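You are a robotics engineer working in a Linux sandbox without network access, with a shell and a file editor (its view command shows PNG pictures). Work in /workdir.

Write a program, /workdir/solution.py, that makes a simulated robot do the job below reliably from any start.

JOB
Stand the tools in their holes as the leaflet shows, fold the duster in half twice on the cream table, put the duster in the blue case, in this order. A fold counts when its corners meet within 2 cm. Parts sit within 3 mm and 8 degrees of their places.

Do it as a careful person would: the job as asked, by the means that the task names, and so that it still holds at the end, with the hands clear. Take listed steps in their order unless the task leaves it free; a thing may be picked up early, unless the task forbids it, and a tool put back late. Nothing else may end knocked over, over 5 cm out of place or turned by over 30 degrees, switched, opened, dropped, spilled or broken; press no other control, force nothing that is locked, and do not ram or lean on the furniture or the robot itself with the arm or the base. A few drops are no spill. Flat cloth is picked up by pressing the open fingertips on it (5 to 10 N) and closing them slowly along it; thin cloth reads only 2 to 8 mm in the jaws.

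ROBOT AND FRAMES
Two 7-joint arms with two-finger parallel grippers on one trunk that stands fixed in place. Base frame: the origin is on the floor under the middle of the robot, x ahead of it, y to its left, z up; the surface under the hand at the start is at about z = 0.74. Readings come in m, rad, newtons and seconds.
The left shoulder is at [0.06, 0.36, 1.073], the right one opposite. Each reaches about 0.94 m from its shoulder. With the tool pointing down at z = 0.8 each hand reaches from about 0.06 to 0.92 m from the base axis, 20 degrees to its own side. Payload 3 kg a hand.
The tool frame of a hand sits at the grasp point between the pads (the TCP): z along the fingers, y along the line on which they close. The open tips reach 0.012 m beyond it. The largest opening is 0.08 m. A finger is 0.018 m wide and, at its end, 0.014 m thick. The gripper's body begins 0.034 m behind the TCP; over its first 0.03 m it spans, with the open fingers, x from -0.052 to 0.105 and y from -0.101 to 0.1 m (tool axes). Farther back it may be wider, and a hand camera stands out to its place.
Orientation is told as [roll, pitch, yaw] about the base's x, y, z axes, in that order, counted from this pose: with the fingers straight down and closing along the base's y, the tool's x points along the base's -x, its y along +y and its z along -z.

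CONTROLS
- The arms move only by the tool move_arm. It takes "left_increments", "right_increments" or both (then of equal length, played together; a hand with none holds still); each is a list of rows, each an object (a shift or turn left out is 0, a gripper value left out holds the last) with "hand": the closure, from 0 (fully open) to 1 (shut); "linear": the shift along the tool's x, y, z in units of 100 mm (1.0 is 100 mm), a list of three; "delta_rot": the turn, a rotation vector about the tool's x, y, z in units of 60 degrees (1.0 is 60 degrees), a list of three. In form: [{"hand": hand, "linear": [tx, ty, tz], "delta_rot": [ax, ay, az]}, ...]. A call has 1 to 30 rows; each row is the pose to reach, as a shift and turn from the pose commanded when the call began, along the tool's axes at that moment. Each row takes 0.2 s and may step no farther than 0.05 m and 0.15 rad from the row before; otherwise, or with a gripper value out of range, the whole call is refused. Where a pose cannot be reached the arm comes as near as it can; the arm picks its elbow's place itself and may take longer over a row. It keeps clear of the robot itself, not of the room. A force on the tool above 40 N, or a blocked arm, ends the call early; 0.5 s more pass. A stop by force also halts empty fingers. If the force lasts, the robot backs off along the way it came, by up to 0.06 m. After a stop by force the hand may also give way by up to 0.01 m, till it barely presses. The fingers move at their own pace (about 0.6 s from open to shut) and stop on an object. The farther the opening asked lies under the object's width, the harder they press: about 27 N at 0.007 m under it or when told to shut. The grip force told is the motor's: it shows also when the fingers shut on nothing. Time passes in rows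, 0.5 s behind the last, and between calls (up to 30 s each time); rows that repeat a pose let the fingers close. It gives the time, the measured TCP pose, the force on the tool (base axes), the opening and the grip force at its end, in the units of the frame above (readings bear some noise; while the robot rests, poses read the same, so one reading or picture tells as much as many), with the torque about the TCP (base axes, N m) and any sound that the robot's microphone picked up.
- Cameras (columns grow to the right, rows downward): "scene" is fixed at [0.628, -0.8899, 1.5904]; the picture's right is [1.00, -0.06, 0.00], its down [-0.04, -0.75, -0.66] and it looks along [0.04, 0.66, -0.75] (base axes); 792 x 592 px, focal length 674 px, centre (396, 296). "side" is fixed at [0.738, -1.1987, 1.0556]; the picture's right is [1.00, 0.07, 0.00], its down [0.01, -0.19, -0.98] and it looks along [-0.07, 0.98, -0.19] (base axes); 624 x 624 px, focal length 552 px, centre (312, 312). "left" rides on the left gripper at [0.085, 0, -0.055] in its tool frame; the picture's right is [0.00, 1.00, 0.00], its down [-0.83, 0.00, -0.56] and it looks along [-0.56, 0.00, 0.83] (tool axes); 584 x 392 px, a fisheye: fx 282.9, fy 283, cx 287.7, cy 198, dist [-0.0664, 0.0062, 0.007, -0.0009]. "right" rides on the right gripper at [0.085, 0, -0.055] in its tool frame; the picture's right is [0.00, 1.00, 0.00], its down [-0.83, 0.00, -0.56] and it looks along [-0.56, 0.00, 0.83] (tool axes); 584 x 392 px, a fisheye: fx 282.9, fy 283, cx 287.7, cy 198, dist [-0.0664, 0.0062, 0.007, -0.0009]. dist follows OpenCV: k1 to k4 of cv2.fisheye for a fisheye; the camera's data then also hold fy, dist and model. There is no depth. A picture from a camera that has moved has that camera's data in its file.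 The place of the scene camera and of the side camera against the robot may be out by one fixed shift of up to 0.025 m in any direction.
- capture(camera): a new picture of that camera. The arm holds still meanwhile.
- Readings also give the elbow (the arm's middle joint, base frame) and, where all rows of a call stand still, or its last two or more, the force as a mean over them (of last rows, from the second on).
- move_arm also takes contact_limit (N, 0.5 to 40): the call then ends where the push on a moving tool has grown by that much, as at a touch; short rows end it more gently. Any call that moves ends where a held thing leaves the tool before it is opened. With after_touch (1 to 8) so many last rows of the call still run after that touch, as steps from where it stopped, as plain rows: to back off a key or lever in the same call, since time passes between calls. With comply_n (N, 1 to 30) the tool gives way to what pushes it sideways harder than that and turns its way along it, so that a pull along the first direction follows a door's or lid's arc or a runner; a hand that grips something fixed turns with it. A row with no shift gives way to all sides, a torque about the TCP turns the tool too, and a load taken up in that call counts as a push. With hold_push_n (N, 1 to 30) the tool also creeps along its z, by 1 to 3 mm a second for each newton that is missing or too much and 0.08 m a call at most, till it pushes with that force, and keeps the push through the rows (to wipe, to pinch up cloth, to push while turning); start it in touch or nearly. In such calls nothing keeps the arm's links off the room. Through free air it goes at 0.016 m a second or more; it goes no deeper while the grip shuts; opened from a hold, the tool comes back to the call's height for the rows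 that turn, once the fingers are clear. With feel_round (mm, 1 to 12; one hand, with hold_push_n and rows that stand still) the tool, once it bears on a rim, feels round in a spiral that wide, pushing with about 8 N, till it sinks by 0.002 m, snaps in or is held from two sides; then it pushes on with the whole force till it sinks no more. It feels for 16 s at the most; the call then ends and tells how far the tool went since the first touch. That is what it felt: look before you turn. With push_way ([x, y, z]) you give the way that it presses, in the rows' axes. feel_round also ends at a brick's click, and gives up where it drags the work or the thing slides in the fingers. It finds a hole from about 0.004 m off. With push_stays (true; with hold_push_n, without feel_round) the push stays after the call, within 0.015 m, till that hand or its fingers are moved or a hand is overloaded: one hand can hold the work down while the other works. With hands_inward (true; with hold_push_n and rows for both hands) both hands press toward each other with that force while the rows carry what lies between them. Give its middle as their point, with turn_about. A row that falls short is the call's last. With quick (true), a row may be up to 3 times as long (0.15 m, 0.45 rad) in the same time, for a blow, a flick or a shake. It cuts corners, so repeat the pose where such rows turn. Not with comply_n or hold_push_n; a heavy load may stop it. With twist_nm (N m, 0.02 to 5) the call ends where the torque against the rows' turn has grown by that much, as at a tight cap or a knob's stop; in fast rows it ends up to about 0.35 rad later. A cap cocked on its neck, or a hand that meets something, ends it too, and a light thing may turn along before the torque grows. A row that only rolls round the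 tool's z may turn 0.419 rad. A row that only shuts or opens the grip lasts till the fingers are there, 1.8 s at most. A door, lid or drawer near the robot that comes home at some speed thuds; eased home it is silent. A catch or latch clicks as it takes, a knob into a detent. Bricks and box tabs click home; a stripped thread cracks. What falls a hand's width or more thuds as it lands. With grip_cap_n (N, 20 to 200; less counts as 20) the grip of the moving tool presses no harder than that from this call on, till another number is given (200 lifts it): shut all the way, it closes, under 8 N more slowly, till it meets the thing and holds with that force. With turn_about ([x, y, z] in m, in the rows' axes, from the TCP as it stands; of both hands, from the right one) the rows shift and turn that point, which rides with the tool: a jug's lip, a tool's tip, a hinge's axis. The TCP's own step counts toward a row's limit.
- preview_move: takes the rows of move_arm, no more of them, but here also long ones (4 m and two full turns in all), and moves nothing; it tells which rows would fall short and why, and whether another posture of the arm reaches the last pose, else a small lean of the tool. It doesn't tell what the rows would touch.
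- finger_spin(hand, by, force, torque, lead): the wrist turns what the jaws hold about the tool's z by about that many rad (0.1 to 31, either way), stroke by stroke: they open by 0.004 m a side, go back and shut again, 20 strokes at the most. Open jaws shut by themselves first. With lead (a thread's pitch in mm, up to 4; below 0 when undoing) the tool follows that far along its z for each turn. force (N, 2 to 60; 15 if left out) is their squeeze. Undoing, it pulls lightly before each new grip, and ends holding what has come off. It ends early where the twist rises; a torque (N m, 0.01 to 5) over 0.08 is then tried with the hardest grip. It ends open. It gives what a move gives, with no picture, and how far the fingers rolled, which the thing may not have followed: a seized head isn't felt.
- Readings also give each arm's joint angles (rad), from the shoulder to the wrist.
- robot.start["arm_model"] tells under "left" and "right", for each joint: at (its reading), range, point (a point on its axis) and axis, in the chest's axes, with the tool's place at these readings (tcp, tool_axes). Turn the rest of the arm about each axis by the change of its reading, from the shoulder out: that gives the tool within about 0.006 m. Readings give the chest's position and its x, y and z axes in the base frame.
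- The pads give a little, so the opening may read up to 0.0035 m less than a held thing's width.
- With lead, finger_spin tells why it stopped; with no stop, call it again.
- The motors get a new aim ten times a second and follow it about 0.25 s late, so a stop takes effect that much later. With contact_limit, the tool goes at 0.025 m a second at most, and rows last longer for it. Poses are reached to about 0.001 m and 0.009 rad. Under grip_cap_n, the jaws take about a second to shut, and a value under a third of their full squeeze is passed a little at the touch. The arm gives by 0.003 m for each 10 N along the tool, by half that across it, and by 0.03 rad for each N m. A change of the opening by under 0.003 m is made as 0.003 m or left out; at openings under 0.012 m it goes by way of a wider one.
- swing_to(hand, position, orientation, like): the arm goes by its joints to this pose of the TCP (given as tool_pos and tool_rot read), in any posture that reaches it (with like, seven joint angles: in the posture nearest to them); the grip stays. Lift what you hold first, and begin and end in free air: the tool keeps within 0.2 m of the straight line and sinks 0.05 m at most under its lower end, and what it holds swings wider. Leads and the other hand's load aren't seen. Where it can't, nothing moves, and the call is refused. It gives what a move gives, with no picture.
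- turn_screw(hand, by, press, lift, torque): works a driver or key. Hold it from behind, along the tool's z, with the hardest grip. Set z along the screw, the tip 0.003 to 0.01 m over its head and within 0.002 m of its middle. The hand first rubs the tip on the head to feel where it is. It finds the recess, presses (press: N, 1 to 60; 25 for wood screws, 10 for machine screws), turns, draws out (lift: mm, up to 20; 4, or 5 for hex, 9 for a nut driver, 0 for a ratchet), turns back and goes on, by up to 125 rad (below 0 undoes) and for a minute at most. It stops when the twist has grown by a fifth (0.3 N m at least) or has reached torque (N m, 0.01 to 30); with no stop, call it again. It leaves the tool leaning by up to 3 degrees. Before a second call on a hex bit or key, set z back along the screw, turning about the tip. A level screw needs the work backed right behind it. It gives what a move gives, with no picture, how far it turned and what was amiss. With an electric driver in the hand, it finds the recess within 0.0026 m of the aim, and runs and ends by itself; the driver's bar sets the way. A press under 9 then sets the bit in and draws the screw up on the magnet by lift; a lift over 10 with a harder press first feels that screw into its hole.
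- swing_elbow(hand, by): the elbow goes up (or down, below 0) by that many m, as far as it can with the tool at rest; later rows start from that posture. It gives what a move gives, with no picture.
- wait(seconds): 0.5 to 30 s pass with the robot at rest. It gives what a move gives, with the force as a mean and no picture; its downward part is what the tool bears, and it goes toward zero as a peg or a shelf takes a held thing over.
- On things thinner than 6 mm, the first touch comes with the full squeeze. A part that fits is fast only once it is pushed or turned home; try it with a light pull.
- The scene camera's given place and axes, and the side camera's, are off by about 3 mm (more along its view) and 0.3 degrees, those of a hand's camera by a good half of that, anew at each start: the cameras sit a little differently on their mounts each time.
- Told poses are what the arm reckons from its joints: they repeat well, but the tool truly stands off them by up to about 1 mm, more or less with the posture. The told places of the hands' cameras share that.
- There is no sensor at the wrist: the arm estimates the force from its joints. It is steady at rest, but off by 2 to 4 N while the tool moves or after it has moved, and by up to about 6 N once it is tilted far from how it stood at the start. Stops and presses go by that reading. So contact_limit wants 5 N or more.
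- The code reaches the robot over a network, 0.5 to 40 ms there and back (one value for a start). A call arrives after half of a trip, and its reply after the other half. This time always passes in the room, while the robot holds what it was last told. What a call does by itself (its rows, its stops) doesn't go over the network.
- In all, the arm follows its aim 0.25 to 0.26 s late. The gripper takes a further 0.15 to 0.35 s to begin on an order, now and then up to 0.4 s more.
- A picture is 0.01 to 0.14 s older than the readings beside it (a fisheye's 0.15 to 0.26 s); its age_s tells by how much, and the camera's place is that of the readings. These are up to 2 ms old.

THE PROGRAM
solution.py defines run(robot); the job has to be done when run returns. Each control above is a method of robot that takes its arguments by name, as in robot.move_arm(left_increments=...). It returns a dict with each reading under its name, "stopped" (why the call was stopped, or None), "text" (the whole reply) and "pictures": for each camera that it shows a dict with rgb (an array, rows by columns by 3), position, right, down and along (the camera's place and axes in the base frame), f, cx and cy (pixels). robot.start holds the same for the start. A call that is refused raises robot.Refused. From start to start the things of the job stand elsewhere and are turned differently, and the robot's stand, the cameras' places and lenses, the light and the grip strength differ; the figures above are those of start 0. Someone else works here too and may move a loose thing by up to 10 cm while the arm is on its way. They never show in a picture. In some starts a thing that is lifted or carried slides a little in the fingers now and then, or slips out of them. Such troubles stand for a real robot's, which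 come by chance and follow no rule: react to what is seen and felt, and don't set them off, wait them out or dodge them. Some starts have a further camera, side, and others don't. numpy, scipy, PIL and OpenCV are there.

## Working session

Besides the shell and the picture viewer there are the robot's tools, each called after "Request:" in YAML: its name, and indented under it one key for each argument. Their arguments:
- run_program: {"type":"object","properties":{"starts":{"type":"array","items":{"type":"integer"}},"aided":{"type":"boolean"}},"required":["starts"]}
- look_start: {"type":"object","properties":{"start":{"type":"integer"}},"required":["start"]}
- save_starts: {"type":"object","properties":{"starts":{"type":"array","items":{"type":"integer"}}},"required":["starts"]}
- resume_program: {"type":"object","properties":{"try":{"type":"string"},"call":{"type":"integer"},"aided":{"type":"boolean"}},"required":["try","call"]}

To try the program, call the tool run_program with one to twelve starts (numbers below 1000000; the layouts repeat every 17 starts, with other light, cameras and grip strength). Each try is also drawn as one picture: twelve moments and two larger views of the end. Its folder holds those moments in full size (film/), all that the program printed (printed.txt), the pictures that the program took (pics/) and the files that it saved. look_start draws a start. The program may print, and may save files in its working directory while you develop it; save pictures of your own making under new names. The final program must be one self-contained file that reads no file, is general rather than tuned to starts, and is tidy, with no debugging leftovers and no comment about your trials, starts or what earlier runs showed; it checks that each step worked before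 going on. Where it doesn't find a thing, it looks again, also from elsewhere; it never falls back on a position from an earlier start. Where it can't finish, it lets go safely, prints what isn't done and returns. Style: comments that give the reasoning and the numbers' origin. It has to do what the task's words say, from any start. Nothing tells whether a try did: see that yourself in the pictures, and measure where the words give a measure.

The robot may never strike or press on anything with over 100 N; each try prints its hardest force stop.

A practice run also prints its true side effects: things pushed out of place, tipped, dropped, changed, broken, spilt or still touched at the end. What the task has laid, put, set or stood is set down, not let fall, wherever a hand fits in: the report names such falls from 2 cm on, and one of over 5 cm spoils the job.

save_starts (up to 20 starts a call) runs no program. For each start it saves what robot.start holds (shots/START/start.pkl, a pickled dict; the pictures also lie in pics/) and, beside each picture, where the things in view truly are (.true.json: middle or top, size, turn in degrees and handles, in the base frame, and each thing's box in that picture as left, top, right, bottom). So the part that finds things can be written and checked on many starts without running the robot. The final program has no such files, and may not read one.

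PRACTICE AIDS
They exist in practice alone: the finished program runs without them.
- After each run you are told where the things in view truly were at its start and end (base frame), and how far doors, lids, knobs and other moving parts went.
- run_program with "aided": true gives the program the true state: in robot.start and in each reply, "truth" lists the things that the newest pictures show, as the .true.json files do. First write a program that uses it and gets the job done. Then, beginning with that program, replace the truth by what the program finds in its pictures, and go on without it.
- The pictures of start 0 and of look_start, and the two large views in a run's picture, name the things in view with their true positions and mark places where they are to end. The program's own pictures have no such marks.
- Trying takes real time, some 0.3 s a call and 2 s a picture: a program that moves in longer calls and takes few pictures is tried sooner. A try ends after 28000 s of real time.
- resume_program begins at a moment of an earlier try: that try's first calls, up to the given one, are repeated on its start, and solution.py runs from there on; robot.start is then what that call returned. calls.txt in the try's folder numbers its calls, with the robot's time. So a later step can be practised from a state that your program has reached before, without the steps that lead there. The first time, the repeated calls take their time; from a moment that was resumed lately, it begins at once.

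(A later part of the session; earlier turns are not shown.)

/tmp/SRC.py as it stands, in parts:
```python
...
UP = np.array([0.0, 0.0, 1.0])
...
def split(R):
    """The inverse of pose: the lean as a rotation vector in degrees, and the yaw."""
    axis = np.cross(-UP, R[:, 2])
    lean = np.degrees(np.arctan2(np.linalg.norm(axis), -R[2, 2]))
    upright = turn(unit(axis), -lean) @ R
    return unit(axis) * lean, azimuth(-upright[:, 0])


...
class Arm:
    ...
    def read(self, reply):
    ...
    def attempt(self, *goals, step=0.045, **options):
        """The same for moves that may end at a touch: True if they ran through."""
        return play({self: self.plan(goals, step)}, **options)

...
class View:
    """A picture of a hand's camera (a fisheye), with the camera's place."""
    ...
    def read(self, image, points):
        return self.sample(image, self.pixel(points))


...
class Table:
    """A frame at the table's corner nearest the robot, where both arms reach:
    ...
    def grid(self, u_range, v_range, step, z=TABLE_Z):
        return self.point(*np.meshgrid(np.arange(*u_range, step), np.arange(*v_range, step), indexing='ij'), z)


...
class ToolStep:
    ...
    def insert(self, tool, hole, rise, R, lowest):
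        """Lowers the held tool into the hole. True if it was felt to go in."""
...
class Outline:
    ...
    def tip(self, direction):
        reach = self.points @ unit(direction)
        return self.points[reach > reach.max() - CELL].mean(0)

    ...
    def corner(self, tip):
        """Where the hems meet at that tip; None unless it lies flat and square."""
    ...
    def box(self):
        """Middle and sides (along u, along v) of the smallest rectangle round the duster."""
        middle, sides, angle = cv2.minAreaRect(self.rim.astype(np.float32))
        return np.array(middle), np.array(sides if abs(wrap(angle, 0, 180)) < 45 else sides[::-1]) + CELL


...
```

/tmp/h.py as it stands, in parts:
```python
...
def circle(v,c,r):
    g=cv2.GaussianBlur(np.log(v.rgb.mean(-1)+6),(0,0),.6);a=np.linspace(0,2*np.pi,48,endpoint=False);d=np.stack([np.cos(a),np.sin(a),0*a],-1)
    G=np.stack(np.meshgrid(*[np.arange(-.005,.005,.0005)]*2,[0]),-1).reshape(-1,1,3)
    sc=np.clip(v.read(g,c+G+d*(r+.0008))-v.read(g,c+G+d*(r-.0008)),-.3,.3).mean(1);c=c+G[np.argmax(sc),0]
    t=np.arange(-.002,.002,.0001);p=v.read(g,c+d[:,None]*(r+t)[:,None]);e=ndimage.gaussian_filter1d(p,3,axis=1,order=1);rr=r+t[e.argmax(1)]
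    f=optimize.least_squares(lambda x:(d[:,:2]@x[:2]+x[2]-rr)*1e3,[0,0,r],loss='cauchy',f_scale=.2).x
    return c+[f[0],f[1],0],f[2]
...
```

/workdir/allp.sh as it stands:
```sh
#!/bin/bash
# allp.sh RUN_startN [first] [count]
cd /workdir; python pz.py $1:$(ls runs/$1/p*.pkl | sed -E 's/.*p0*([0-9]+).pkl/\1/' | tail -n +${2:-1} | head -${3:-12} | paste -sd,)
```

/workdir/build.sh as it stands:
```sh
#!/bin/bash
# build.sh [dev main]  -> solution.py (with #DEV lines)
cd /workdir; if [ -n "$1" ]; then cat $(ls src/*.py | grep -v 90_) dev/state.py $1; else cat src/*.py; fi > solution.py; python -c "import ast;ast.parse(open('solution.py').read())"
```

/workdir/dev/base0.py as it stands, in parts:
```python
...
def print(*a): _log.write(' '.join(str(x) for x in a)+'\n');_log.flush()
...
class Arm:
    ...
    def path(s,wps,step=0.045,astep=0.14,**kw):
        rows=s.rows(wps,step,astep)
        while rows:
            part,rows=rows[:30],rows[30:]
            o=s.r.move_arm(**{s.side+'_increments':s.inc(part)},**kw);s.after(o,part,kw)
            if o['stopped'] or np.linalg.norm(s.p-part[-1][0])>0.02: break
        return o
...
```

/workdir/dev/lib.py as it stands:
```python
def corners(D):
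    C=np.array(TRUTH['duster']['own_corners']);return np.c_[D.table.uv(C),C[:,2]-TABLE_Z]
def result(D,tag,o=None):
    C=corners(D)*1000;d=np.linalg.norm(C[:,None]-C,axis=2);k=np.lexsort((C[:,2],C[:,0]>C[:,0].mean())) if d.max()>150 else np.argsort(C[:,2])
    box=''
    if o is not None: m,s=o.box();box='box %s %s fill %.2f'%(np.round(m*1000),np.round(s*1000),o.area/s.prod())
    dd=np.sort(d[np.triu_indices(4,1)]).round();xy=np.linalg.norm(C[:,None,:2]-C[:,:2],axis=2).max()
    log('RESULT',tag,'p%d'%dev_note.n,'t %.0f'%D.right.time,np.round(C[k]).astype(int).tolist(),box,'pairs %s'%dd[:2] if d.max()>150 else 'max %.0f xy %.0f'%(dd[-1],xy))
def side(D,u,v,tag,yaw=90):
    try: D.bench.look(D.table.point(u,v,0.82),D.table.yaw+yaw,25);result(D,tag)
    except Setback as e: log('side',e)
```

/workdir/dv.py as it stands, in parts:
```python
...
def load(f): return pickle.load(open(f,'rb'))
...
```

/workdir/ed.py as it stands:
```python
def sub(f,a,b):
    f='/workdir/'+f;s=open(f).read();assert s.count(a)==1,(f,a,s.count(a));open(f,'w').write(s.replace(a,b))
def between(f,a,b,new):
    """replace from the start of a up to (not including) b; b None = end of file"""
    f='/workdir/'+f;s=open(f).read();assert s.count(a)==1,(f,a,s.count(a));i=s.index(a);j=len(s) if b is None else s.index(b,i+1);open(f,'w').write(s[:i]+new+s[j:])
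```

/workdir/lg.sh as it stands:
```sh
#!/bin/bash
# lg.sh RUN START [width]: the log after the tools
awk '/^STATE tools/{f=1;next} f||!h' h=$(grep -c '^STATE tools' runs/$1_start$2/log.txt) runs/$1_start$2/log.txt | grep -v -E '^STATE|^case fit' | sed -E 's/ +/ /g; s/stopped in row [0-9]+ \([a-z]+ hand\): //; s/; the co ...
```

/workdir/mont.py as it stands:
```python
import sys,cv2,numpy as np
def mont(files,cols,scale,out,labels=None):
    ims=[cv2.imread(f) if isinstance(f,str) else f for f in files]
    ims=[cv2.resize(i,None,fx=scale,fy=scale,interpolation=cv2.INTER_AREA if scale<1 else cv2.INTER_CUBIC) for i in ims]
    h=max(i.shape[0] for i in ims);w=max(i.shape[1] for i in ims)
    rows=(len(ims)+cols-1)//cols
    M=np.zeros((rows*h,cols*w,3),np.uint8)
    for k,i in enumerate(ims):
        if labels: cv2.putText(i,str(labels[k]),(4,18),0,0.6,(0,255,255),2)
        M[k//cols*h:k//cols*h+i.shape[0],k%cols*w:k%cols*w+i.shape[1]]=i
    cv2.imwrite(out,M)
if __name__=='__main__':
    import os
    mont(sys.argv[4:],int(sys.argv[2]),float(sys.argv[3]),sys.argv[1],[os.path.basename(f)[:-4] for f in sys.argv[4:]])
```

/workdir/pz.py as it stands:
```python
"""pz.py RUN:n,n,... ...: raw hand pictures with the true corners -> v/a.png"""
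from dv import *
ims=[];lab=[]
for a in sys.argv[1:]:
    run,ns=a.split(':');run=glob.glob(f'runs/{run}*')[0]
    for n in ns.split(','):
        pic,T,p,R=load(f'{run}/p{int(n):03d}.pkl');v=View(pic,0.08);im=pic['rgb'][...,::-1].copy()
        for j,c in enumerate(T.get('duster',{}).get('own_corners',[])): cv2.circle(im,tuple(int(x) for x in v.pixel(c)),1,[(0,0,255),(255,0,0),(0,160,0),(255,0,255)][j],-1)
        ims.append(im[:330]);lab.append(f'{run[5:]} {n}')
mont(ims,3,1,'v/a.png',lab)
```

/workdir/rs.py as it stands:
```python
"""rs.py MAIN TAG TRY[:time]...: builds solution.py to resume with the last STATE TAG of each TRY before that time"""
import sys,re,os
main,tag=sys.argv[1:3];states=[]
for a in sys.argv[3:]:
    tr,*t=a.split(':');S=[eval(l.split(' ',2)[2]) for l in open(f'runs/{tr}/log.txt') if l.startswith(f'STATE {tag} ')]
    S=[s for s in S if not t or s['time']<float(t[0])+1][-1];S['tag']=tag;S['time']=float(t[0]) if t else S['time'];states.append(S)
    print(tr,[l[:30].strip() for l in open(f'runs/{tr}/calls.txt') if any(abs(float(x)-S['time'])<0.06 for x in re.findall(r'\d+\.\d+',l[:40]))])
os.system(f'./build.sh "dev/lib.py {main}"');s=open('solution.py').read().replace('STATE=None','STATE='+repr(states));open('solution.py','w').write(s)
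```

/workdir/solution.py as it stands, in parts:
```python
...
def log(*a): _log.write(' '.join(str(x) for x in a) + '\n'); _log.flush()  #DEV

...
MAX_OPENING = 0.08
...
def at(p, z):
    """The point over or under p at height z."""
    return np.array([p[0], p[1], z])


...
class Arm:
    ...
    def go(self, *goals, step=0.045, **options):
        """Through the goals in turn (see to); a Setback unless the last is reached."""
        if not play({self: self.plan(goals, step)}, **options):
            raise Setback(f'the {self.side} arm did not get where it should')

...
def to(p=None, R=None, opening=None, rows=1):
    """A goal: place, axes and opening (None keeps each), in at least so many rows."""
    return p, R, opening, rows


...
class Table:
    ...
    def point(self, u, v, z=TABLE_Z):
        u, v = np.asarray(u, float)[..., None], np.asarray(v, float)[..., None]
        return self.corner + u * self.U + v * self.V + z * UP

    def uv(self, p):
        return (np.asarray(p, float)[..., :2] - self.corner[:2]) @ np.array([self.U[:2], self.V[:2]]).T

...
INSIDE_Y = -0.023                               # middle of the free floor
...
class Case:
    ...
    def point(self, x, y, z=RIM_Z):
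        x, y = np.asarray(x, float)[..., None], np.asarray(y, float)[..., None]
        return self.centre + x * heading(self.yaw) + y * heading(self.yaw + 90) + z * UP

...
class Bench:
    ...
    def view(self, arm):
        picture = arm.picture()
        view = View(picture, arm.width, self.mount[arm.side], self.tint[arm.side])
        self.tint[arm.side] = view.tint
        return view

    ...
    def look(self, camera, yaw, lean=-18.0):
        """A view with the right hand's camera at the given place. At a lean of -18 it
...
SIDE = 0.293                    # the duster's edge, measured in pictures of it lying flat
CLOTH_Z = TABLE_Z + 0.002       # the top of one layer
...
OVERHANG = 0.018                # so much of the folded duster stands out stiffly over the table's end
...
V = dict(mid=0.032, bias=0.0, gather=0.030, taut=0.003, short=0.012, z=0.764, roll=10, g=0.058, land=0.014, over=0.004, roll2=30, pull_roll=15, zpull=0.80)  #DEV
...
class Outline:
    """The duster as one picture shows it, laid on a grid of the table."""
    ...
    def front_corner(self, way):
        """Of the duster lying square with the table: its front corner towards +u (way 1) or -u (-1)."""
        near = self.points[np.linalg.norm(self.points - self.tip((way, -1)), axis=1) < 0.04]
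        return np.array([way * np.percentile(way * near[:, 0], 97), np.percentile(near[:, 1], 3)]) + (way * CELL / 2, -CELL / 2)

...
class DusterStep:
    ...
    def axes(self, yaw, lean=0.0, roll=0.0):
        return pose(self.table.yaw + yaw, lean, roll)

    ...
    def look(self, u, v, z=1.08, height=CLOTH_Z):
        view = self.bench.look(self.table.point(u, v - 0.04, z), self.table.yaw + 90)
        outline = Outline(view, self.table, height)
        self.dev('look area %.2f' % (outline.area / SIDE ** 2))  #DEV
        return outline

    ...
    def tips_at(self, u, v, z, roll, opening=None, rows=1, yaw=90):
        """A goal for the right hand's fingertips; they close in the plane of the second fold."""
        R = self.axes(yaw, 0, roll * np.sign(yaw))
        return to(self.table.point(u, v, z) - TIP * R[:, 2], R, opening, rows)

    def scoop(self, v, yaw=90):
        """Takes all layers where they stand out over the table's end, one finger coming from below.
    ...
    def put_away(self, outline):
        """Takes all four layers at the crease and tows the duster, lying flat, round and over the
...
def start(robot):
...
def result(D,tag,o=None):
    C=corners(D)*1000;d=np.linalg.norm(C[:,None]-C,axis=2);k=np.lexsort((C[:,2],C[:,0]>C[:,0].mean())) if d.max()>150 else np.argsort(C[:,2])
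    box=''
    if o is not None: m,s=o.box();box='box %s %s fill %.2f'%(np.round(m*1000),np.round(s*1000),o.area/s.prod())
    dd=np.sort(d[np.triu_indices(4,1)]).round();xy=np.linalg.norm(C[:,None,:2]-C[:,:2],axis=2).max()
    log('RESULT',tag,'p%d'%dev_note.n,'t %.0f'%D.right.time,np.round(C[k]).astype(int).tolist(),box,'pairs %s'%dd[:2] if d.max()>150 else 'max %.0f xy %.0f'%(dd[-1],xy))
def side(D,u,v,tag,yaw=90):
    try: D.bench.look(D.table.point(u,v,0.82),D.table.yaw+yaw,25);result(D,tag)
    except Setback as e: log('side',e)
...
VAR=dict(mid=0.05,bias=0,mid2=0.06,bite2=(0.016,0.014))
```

View /workdir/v/a.png

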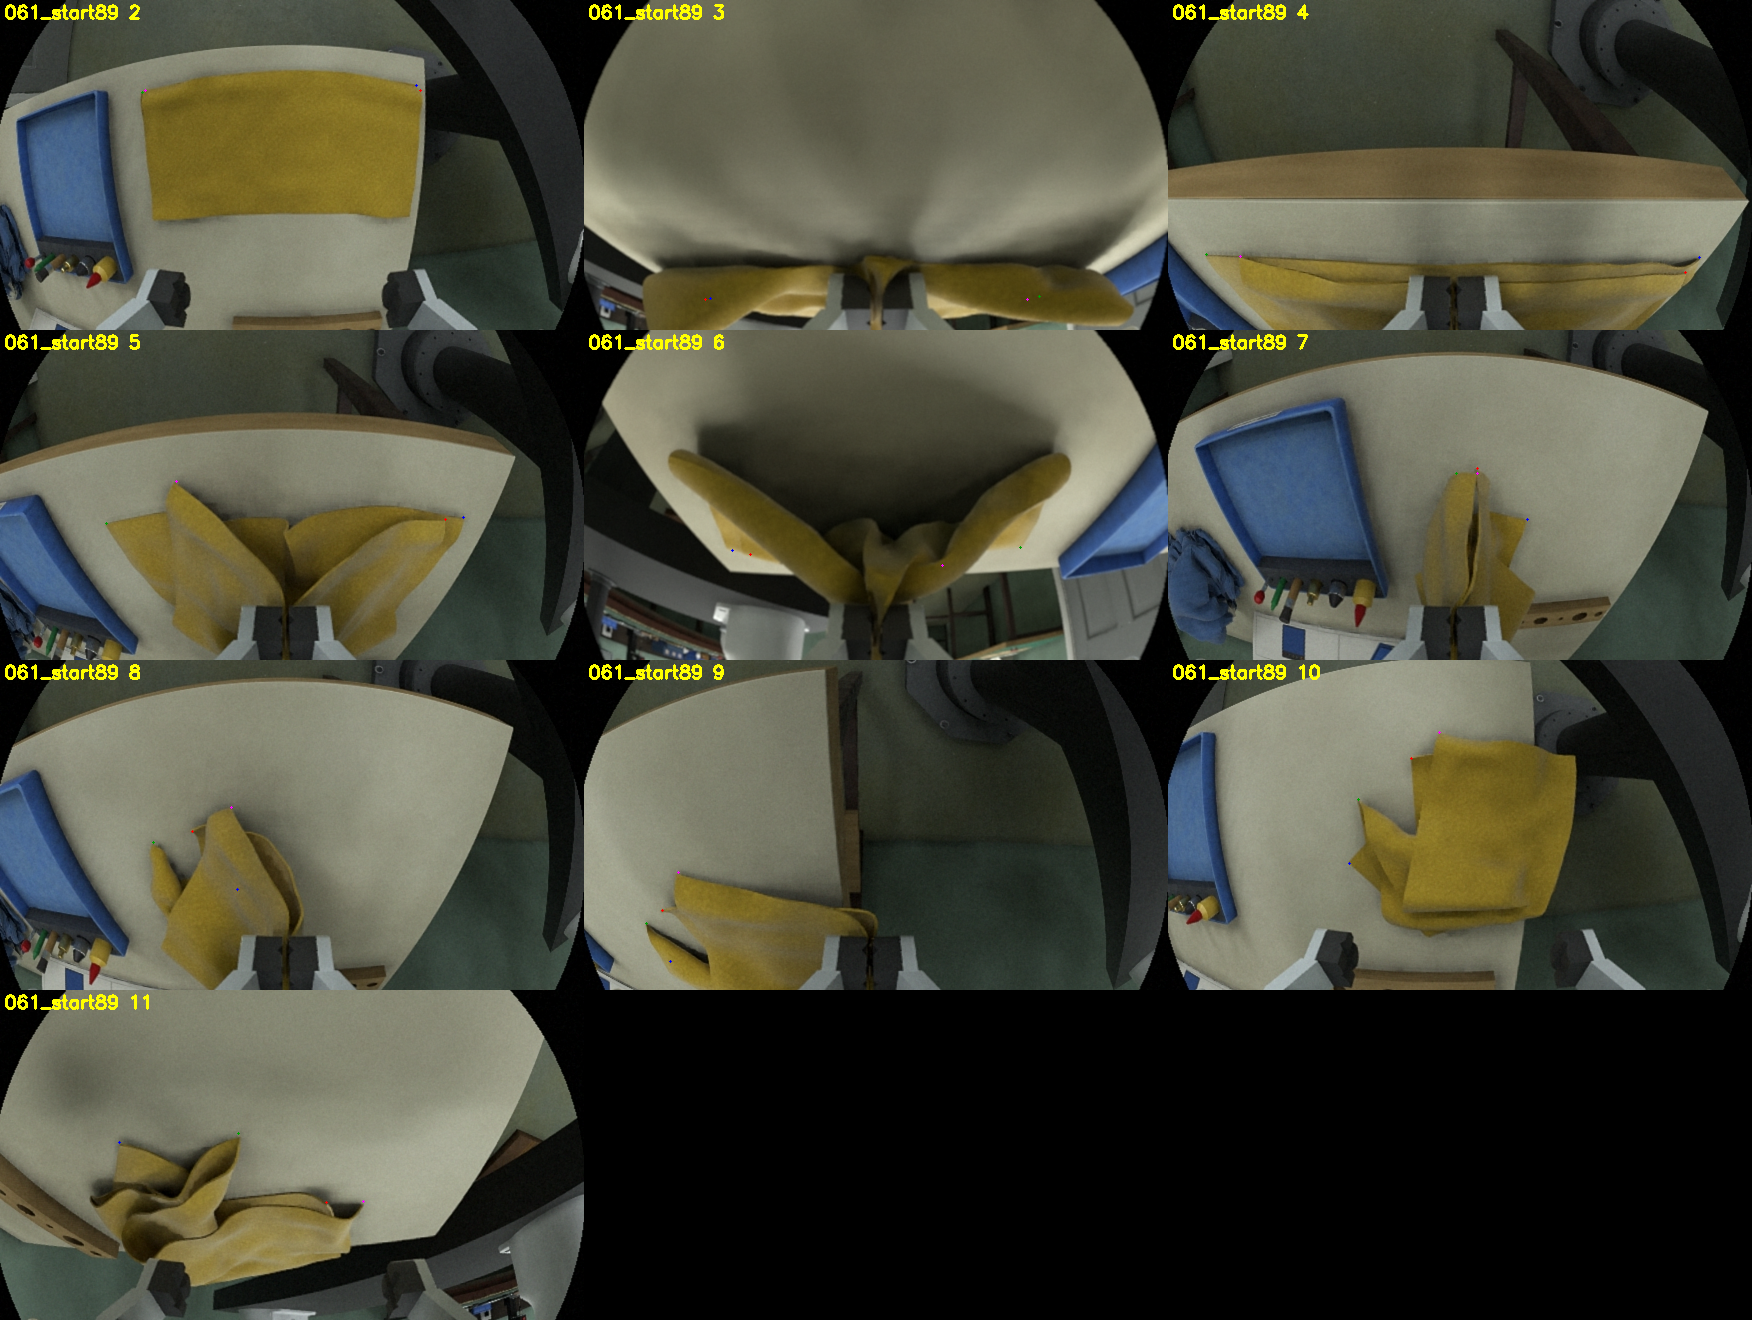

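```bash
cd /workdir
grep -n -E ' 76[4-9]\.' runs/058_start89/calls.txt | cut -c1-100
cat > dev/m18.py <<'E'
def fold2(D,outline):
    arm,b=D.right,D.bench;u,v=outline.front_corner(-1);g=V['g']
    D.scoop(v+g);bite=0.003-u-V.get('db',0.004)
    arm.go(D.tips_at(-0.01,v+g,0.775,-20),step=0.015);pull=-0.13
    for _ in range(3):
        arm.go(D.tips_at(pull,v+g,V['zpull'],V['pull_roll']),D.tips_at(-0.04,v+g,0.81,max(V['pull_roll'],10)),step=0.015)
        end,sd=Outline(b.view(arm),D.table,CLOTH_Z+0.005).front_corner(1);log('far end',end,sd,pull,u)
        too_far=end-(SIDE/2-OVERHANG-0.003)
        if too_far<0.006: break
        pull-=too_far
    T=lambda du,dv,z,roll,yaw=0,w=None,rows=1:D.tips_at(end-bite+du/1000,sd+g+dv/1000,0.74+z/1000,roll,w,rows,90+yaw)
    for k,part in enumerate(V['land2']):
        arm.go(*(T(*s) for s in part),step=V.get('step',0.01));b.view(arm);result(D,'part%d'%k)
    arm.go(to(at(arm.p,0.87),D.axes(90),MAX_OPENING),step=0.025)
def run(robot):
    V.update(VAR);b,D,tag=start(robot);log('VAR',VAR)
    o=D.look(0.13,0.18,1.02);fold2(D,o)
    o=D.look(0.07,0.18,0.98,0.748);result(D,'fold2',o);side(D,0.24,0.1,'end',170)
    if V.get('tow'):
        D.put_away(o);o=D.look(*D.table.uv(b.case.point(0,INSIDE_Y)),1.0,0.752);result(D,'case',o)
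E
cat > v2.sh <<'E'
#!/bin/bash
cd /workdir; python rs.py ${2:-dev/m18.py} room 044_start89:767 >/dev/null; echo "VAR=$1" >> solution.py
E
chmod +x v2.sh
./v2.sh 'dict(land2=[[(-50,-25,60,30),(4,-25,45,30),(0,-20,25,28)],[(-6,0,13,25,0,None,6)],[(-6,0,15,22,0,0.024,4),(18,0,15,22,0,None,4),(22,0,35,15)]])'
```

```text
345:345 766.0 s move_arm
346:346 767.0 s wait
347:347 767.0 s capture
348:348 769.4 s move_arm
```

Request:
resume_program:
  try: "058_start89"
  call: 347
  aided: true

```text
start 89: the program ran to its end; ended at 802 s after 25 calls; force stops 0; side effects: none; picture: runs/062_start89/film.png
truly, at the start (base frame, m): blue case middle [0.447, -0.242, 0.753], turned -46.0 degrees; oiler middle [0.524, -0.049, 0.784], turned -44.0 degrees; drill chuck middle [0.635, -0.088, 0.766], turned 68.0 degrees; brass arbor middle [0.616, -0.138, 0.773], turned -44.0 degrees; chip brush middle [0.499, -0.025, 0.787], turned -44.0 degrees; marking crayon middle [0.595, -0.117, 0.781], turned -44.0 degrees; tommy bar middle [0.548, -0.073, 0.778], turned -44.0 degrees; duster middle [0.62, -0.355, 0.755], its own corners [[0.659, -0.246, 0.741], [0.687, -0.33, 0.741], [0.621, -0.457, 0.741], [0.51, -0.356, 0.741]], 33% lying open; cream table top [0.923, -0.47, 0.74], turned -45.0 degrees; blue case inside top [0.43, -0.258, 0.744], turned -46.0 degrees; tool block middle [0.558, -0.082, 0.749], turned -44.0 degrees
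truly, at the end (base frame, m): blue case middle [0.654, -0.451, 0.753], turned -44.0 degrees; oiler middle [0.665, -0.333, 0.784], turned -92.0 degrees; drill chuck middle [0.691, -0.357, 0.772], turned -18.0 degrees; brass arbor middle [0.715, -0.381, 0.773], turned -61.0 degrees; chip brush middle [0.736, -0.402, 0.787], turned -12.0 degrees; marking crayon middle [0.756, -0.42, 0.781], turned 10.0 degrees; tommy bar middle [0.775, -0.44, 0.778], turned 65.0 degrees; duster middle [0.406, -0.162, 0.745], its own corners [[0.405, -0.258, 0.754], [0.393, -0.244, 0.76], [0.412, -0.256, 0.741], [0.412, -0.258, 0.742]], 27% lying open; blue case inside top [0.638, -0.468, 0.744], turned -44.0 degrees; tool block middle [0.558, -0.082, 0.749], turned -44.0 degrees
```

```bash
cd /workdir; ./lg.sh 062 89 250 | grep -v '^Q '; ./allp.sh 062_start89 2
```

```text
VAR {'land2': [[(-50, -25, 60, 30), (4, -25, 45, 30), (0, -20, 25, 28)], [(-6, 0, 13, 25, 0, None, 6)], [(-6, 0, 15, 22, 0, 0.024, 4), (18, 0, 15, 22, 0, None, 4), (22, 0, 35, 15)]]}
[769 p1] look area 0.52 [[-13, 125, 0], [-8, 123, -6], [285, 121, 2], [282, 120, 3]] w 0.0798 0.0798 elb 1.38 1.39
[775 p1] scoop 0.1750000000000002 [[-13, 125, 0], [-8, 123, -6], [285, 121, 2], [282, 120, 3]] w 0.0798 0.0025 elb 1.38 1.33
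far end 0.13100000000000017 0.11480000000000015 -0.13 -0.01899999999999989
RESULT part0 p3 t 786 [[143, 117, 3], [142, 117, 5], [108, 103, 32], [128, 105, 35]] max 47 xy 37
RESULT part1 p4 t 789 [[143, 117, 3], [142, 117, 5], [111, 128, 28], [126, 131, 36]] max 43 xy 34
RESULT part2 p5 t 793 [[143, 117, 1], [144, 115, 2], [140, 110, 14], [121, 112, 20]] max 30 xy 24
[797 p6] look area 0.25 [[140, 110, 14], [121, 112, 20], [143, 117, 1], [144, 115, 2]] w 0.0798 0.0800 elb 1.38 1.37
RESULT fold2 p6 t 797 [[143, 117, 1], [144, 115, 2], [140, 110, 14], [121, 112, 20]] box [ 73. 183.] [154. 155.] fill 0.92 max 30 xy 24
RESULT end p7 t 802 [[143, 117, 1], [144, 115, 2], [140, 110, 14], [121, 112, 20]] max 30 xy 24
```

View /workdir/v/a.png

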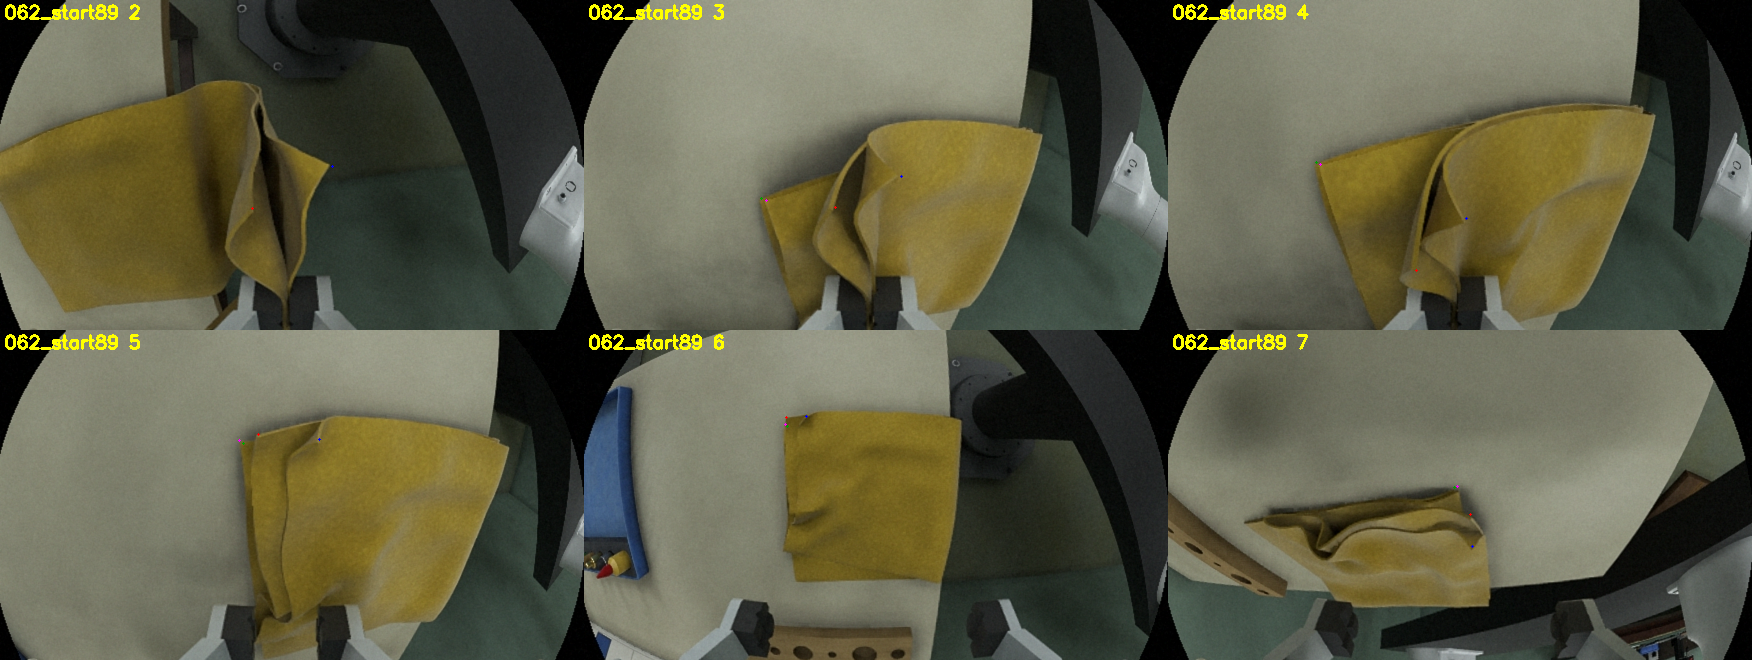

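```bash
cd /workdir; python - <<'E'
import sys; sys.path.insert(0,'/workdir')
from ed import *
f='dev/m18.py'
sub(f,"    arm.go(to(at(arm.p,0.87)","""    S=lambda du,dv,z,rows=1:D.tips_at(end+0.011+du/1000,sd+0.002+dv/1000,0.74+z/1000,0,0.0,rows,90)
    for k,part in enumerate(V.get('iron',())):
        arm.attempt(*(S(*s) for s in part),step=0.008);f=arm.force[2];arm.go(to(arm.p+0.03*UP,rows=2));b.view(arm);result(D,'iron%d F %.0f'%(k,f))
    arm.go(to(at(arm.p,0.87)""")
E
./v2.sh 'dict(land2=[[(-50,-10,65,50),(15,-10,60,50)],[(5,-8,35,35),(-8,0,20,28,0,None,6)],[(-8,0,20,25,0,0.024,4),(18,0,18,22,0,None,4),(22,0,35,15)]],iron=[[(-70,15,40),(-60,15,10),(10,10,9)],[(-12,10,35),(-12,10,5,5),(-12,10,5,5)]])'
```

```text
(no output)
```

Request:
resume_program:
  try: "058_start89"
  call: 347
  aided: true

```text
start 89: the program ran to its end; ended at 814 s after 33 calls; force stops 0; side effects: none; picture: runs/063_start89/film.png
truly, at the start (base frame, m): blue case middle [0.447, -0.242, 0.753], turned -46.0 degrees; oiler middle [0.524, -0.049, 0.784], turned -44.0 degrees; drill chuck middle [0.635, -0.088, 0.766], turned 68.0 degrees; brass arbor middle [0.616, -0.138, 0.773], turned -44.0 degrees; chip brush middle [0.499, -0.025, 0.787], turned -44.0 degrees; marking crayon middle [0.595, -0.117, 0.781], turned -44.0 degrees; tommy bar middle [0.548, -0.073, 0.778], turned -44.0 degrees; duster middle [0.62, -0.355, 0.755], its own corners [[0.659, -0.246, 0.741], [0.687, -0.33, 0.741], [0.621, -0.457, 0.741], [0.51, -0.356, 0.741]], 33% lying open; cream table top [0.923, -0.47, 0.74], turned -45.0 degrees; blue case inside top [0.43, -0.258, 0.744], turned -46.0 degrees; tool block middle [0.558, -0.082, 0.749], turned -44.0 degrees
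truly, at the end (base frame, m): blue case middle [0.654, -0.451, 0.753], turned -44.0 degrees; oiler middle [0.665, -0.333, 0.784], turned -92.0 degrees; drill chuck middle [0.691, -0.357, 0.772], turned -18.0 degrees; brass arbor middle [0.715, -0.381, 0.773], turned -61.0 degrees; chip brush middle [0.736, -0.402, 0.787], turned -12.0 degrees; marking crayon middle [0.756, -0.42, 0.781], turned 10.0 degrees; tommy bar middle [0.775, -0.44, 0.778], turned 65.0 degrees; duster middle [0.413, -0.168, 0.745], its own corners [[0.417, -0.272, 0.743], [0.415, -0.265, 0.754], [0.411, -0.256, 0.741], [0.408, -0.257, 0.742]], 28% lying open; cream table top [0.923, -0.47, 0.74], turned -45.0 degrees; blue case inside top [0.638, -0.468, 0.744], turned -44.0 degrees; tool block middle [0.558, -0.082, 0.749], turned -44.0 degrees
```

```bash
cd /workdir; ./lg.sh 063 89 150 | grep -E 'RESULT|!'; ./allp.sh 063_start89 3
```

```text
RESULT part0 p3 t 786 [[142, 116, 2], [140, 115, 3], [149, 113, 54], [126, 108, 60]] max 61 xy 24
RESULT part1 p4 t 789 [[142, 116, 3], [142, 115, 4], [85, 128, 30], [106, 140, 48]] max 64 xy 59
RESULT part2 p5 t 793 [[142, 116, 1], [142, 114, 2], [156, 116, 18], [141, 116, 27]] max 26 xy 16
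RESULT iron0 F 1 p6 t 800 [[142, 116, 1], [141, 113, 2], [159, 110, 4], [152, 112, 14]] max 18 xy 18
RESULT iron1 F 1 p7 t 805 [[142, 116, 1], [141, 113, 2], [158, 109, 3], [152, 112, 14]] max 18 xy 17
RESULT fold2 p8 t 809 [[142, 116, 1], [141, 113, 2], [158, 109, 3], [152, 112, 14]] box [ 86. 182.] [160. 152.] fill 0.91 max 18 xy 17
RESULT end p9 t 814 [[142, 116, 1], [141, 113, 2], [158, 109, 3], [152, 112, 14]] max 18 xy 17
```

View /workdir/v/a.png

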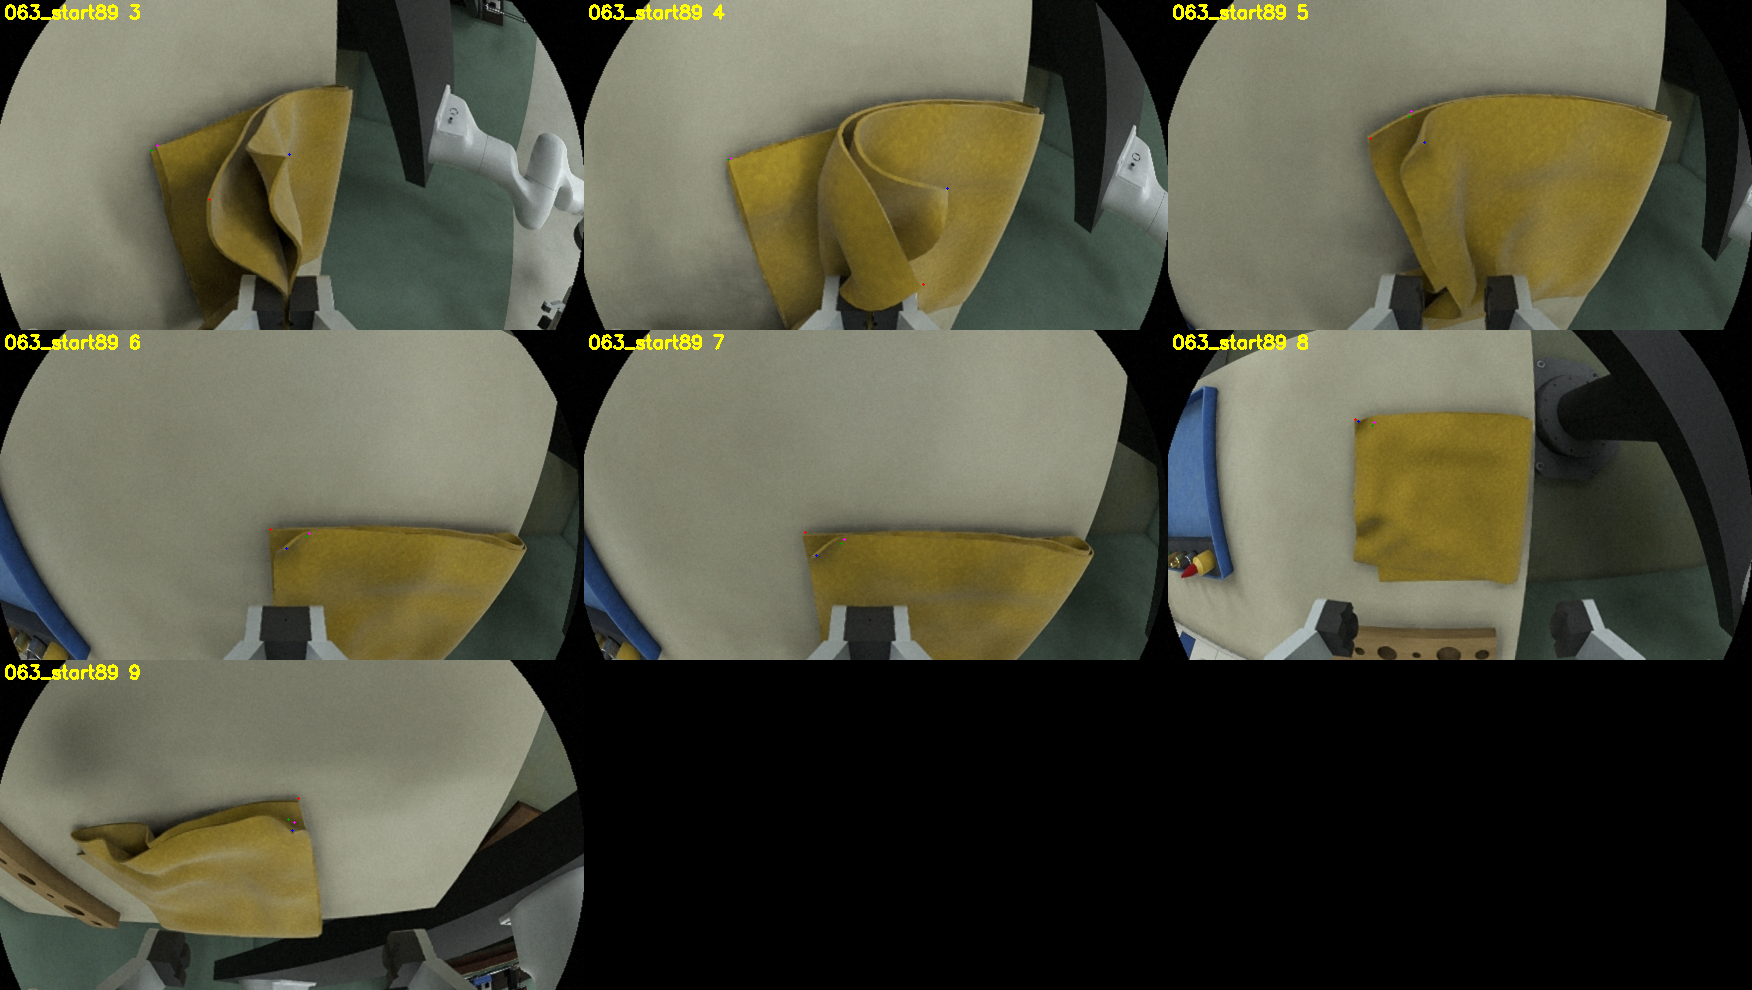

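```bash
cd /workdir; ./v2.sh 'dict(tow=1,land2=[[(-50,4,60,35),(-6,4,40,35),(-8,4,20,28,0,None,5),(-8,4,20,25,0,0.024,4),(18,4,18,22,0,None,4),(22,4,35,15)]],iron=[[(-100,50,40),(-90,45,11),(-30,14,10),(10,6,10)],[(-100,90,40),(-90,95,12),(5,135,11)]])'
```

```text
(no output)
```

Request:
resume_program:
  try: "058_start89"
  call: 347
  aided: true

```text
start 89: the program ran to its end; ended at 857 s after 44 calls; force stops 0; side effects: none; picture: runs/064_start89/film.png
truly, at the start (base frame, m): blue case middle [0.447, -0.242, 0.753], turned -46.0 degrees; oiler middle [0.524, -0.049, 0.784], turned -44.0 degrees; drill chuck middle [0.635, -0.088, 0.766], turned 68.0 degrees; brass arbor middle [0.616, -0.138, 0.773], turned -44.0 degrees; chip brush middle [0.499, -0.025, 0.787], turned -44.0 degrees; marking crayon middle [0.595, -0.117, 0.781], turned -44.0 degrees; tommy bar middle [0.548, -0.073, 0.778], turned -44.0 degrees; duster middle [0.62, -0.355, 0.755], its own corners [[0.659, -0.246, 0.741], [0.687, -0.33, 0.741], [0.621, -0.457, 0.741], [0.51, -0.356, 0.741]], 33% lying open; cream table top [0.923, -0.47, 0.74], turned -45.0 degrees; blue case inside top [0.43, -0.258, 0.744], turned -46.0 degrees; tool block middle [0.558, -0.082, 0.749], turned -44.0 degrees
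truly, at the end (base frame, m): blue case middle [0.654, -0.451, 0.753], turned -44.0 degrees; oiler middle [0.665, -0.333, 0.784], turned -92.0 degrees; drill chuck middle [0.691, -0.357, 0.772], turned -18.0 degrees; brass arbor middle [0.715, -0.381, 0.773], turned -61.0 degrees; chip brush middle [0.736, -0.402, 0.787], turned -12.0 degrees; marking crayon middle [0.756, -0.42, 0.781], turned 10.0 degrees; tommy bar middle [0.775, -0.44, 0.778], turned 65.0 degrees; duster middle [0.625, -0.464, 0.749], its own corners [[0.605, -0.371, 0.759], [0.607, -0.386, 0.762], [0.617, -0.362, 0.747], [0.618, -0.361, 0.748]], 25% lying open; cream table top [0.923, -0.47, 0.74], turned -45.0 degrees; blue case inside top [0.638, -0.468, 0.744], turned -44.0 degrees; blue work t-shirt middle [0.933, -0.569, 0.784], its own corners (two of the hem, then the upper outer ends) [[0.873, -0.64, 0.743], [0.928, -0.549, 0.742], [0.964, -0.714, 0.752], [0.843, -0.575, 0.741]], the middle of its top edge [1.032, -0.515, 0.745], 12% lying open; leaflet middle [0.941, -0.218, 0.873], turned -50.0 degrees; tool block middle [0.564, -0.081, 0.749], turned -46.0 degrees
```

```bash
cd /workdir; ./lg.sh 064 89 150 | grep -E 'RESULT|!|scoop'; ./allp.sh 064_start89 3
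```

```text
[775 p1] scoop 0.17700000000000018 [[-13, 125, 0], [-8, 123, -6], [285, 121, 2], [282, 120, 3]] w 0.0798 0.0025 elb 1.38 1.33
RESULT part0 p3 t 789 [[142, 116, 3], [141, 115, 4], [135, 124, 17], [119, 127, 23]] max 33 xy 26
RESULT iron0 F -1 p4 t 798 [[140, 114, 3], [142, 116, 3], [135, 123, 15], [125, 122, 20]] max 25 xy 19
RESULT iron1 F 0 p5 t 808 [[140, 114, 3], [142, 116, 3], [147, 129, 12], [141, 132, 18]] max 23 xy 18
RESULT fold2 p6 t 812 [[140, 114, 3], [142, 116, 3], [147, 129, 12], [141, 132, 18]] box [ 70. 187.] [154. 152.] fill 0.92 max 23 xy 18
RESULT end p7 t 817 [[140, 114, 3], [142, 116, 3], [147, 129, 12], [141, 132, 18]] max 23 xy 18
[827 p7] scoop 0.18600000000000025 [[147, 129, 12], [141, 132, 18], [142, 116, 3], [140, 114, 3]] w 0.0798 0.0039 elb 1.38 1.26
RESULT case p10 t 857 [[363, 186, 7], [363, 188, 8], [361, 172, 19], [373, 162, 22]] box [439. 119.] [152. 147.] fill 0.93 max 31 xy 27
```

View /workdir/v/a.png

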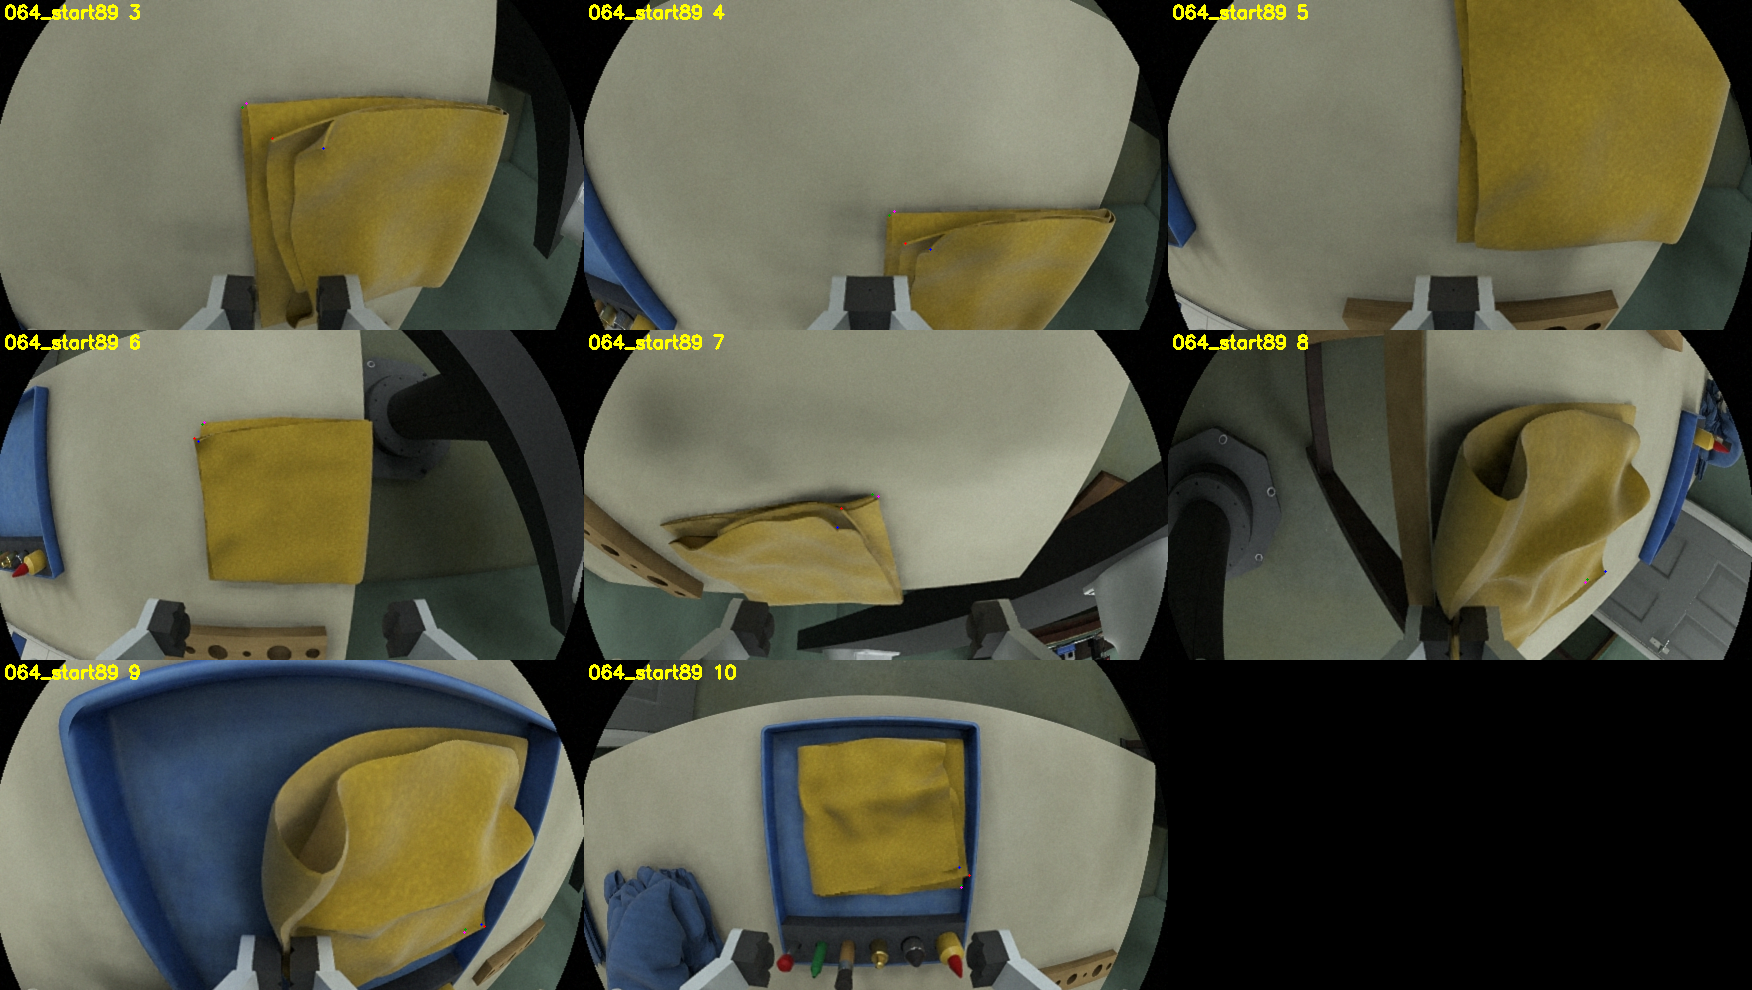

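```bash
cd /workdir; cat dv.py; cat > /tmp/a.py <<'E'
from dv import *
S=[eval(l.split(' ',2)[2]) for l in open('runs/044_start89/log.txt') if l.startswith('STATE room')][-1]
tb=Table(S['table'][:2],S['table'][2]);ims=[];lab=[]
for run,n,z in (('064',1,.744),('064',2,.744),('064',6,.748),('063',8,.748),('062',6,.748)):
    pic,T,p,R=load(f'runs/{run}_start89/p{n:03d}.pkl');v=View(pic,0.003 if n==2 else .08,np.array(S['mount']),np.array(S['tint']['right'],np.float32))
    o=Outline(v,tb,z);C=np.array(T['duster']['own_corners']);Cu=tb.uv(C)
    print(run,n,'front',o.front_corner(1),o.front_corner(-1),'corner',o.corner(o.tip((1,-1))),o.corner(o.tip((-1,-1))),'true',np.round(Cu*1000).tolist(),o.box())
    G=tb.grid((-0.04,0.32 if n==1 else 0.18),(0.08,0.29),0.0005,z);im=np.ascontiguousarray(v.read(v.rgb,G).transpose(1,0,2)[...,::-1]).clip(0,255).astype(np.uint8)
    f=lambda q:tuple(int(round(x)) for x in (q-(-0.04,0.08))/0.0005)
    for q in o.rim: cv2.circle(im,f(q),0,(255,0,0))
    for q in Cu: cv2.circle(im,f(q),2,(0,0,255),-1)
    ims.append(np.pad(im[::-1],((0,0),(0,720-im.shape[1]),(0,0))));lab.append(f'{run} {n}')
mont(ims,3,0.85,'v/a.png',lab)
E
python - < /tmp/a.py
```

```text
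"""offline access to the sources"""
import os,glob,pickle,sys,numpy as np,cv2
os.chdir('/workdir');_src=''.join(open(f).read() for f in sorted(glob.glob('src/*.py'))).replace("open('log.txt', 'w')","sys.stdout")
exec(compile(_src,'SRC','exec'));open('/tmp/SRC.py','w').write(_src)
from mont import mont
def load(f): return pickle.load(open(f,'rb'))
S22=(17,18,19,20,21,22,24,25,29,31)
def pics(s,run='022'): return [load(f) for f in sorted(glob.glob(f'runs/{run}_start{s}/p[0-9]*.pkl'))]
NAMES=('oiler','drill chuck','brass arbor','chip brush','marking crayon','tommy bar')
064 1 front [0.285 0.119] [-0.017  0.119] corner [0.2865 0.1209] [-0.0179  0.1196] true [[-13.0, 125.0], [-8.0, 123.0], [285.0, 121.0], [282.0, 120.0]] (array([0.1336, 0.1903]), array([0.306 , 0.1554]))
064 2 front [0.133 0.113] [-0.037  0.111] corner None [-0.0426  0.1088] true [[-30.0, 128.0], [-56.0, 127.0], [142.0, 116.0], [139.0, 115.0]] (array([0.0525, 0.1847]), array([0.2058, 0.1497]))
064 6 front [0.145 0.113] [-0.005  0.113] corner [0.1483 0.1129] [-0.0069  0.1129] true [[147.0, 129.0], [141.0, 132.0], [142.0, 116.0], [140.0, 114.0]] (array([0.07 , 0.187]), array([0.154, 0.152]))
063 8 front [0.157 0.107] [0.007 0.107] corner [0.1564 0.1061] [0.0054 0.1071] true [[158.0, 109.0], [152.0, 112.0], [142.0, 116.0], [141.0, 113.0]] (array([0.0861, 0.1819]), array([0.1599, 0.1523]))
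062 6 front [0.143 0.107] [-0.005  0.107] corner [0.143  0.1063] [-0.0058  0.107 ] true [[140.0, 110.0], [121.0, 112.0], [143.0, 117.0], [144.0, 115.0]] (array([0.073 , 0.1829]), array([0.1541, 0.1551]))
```

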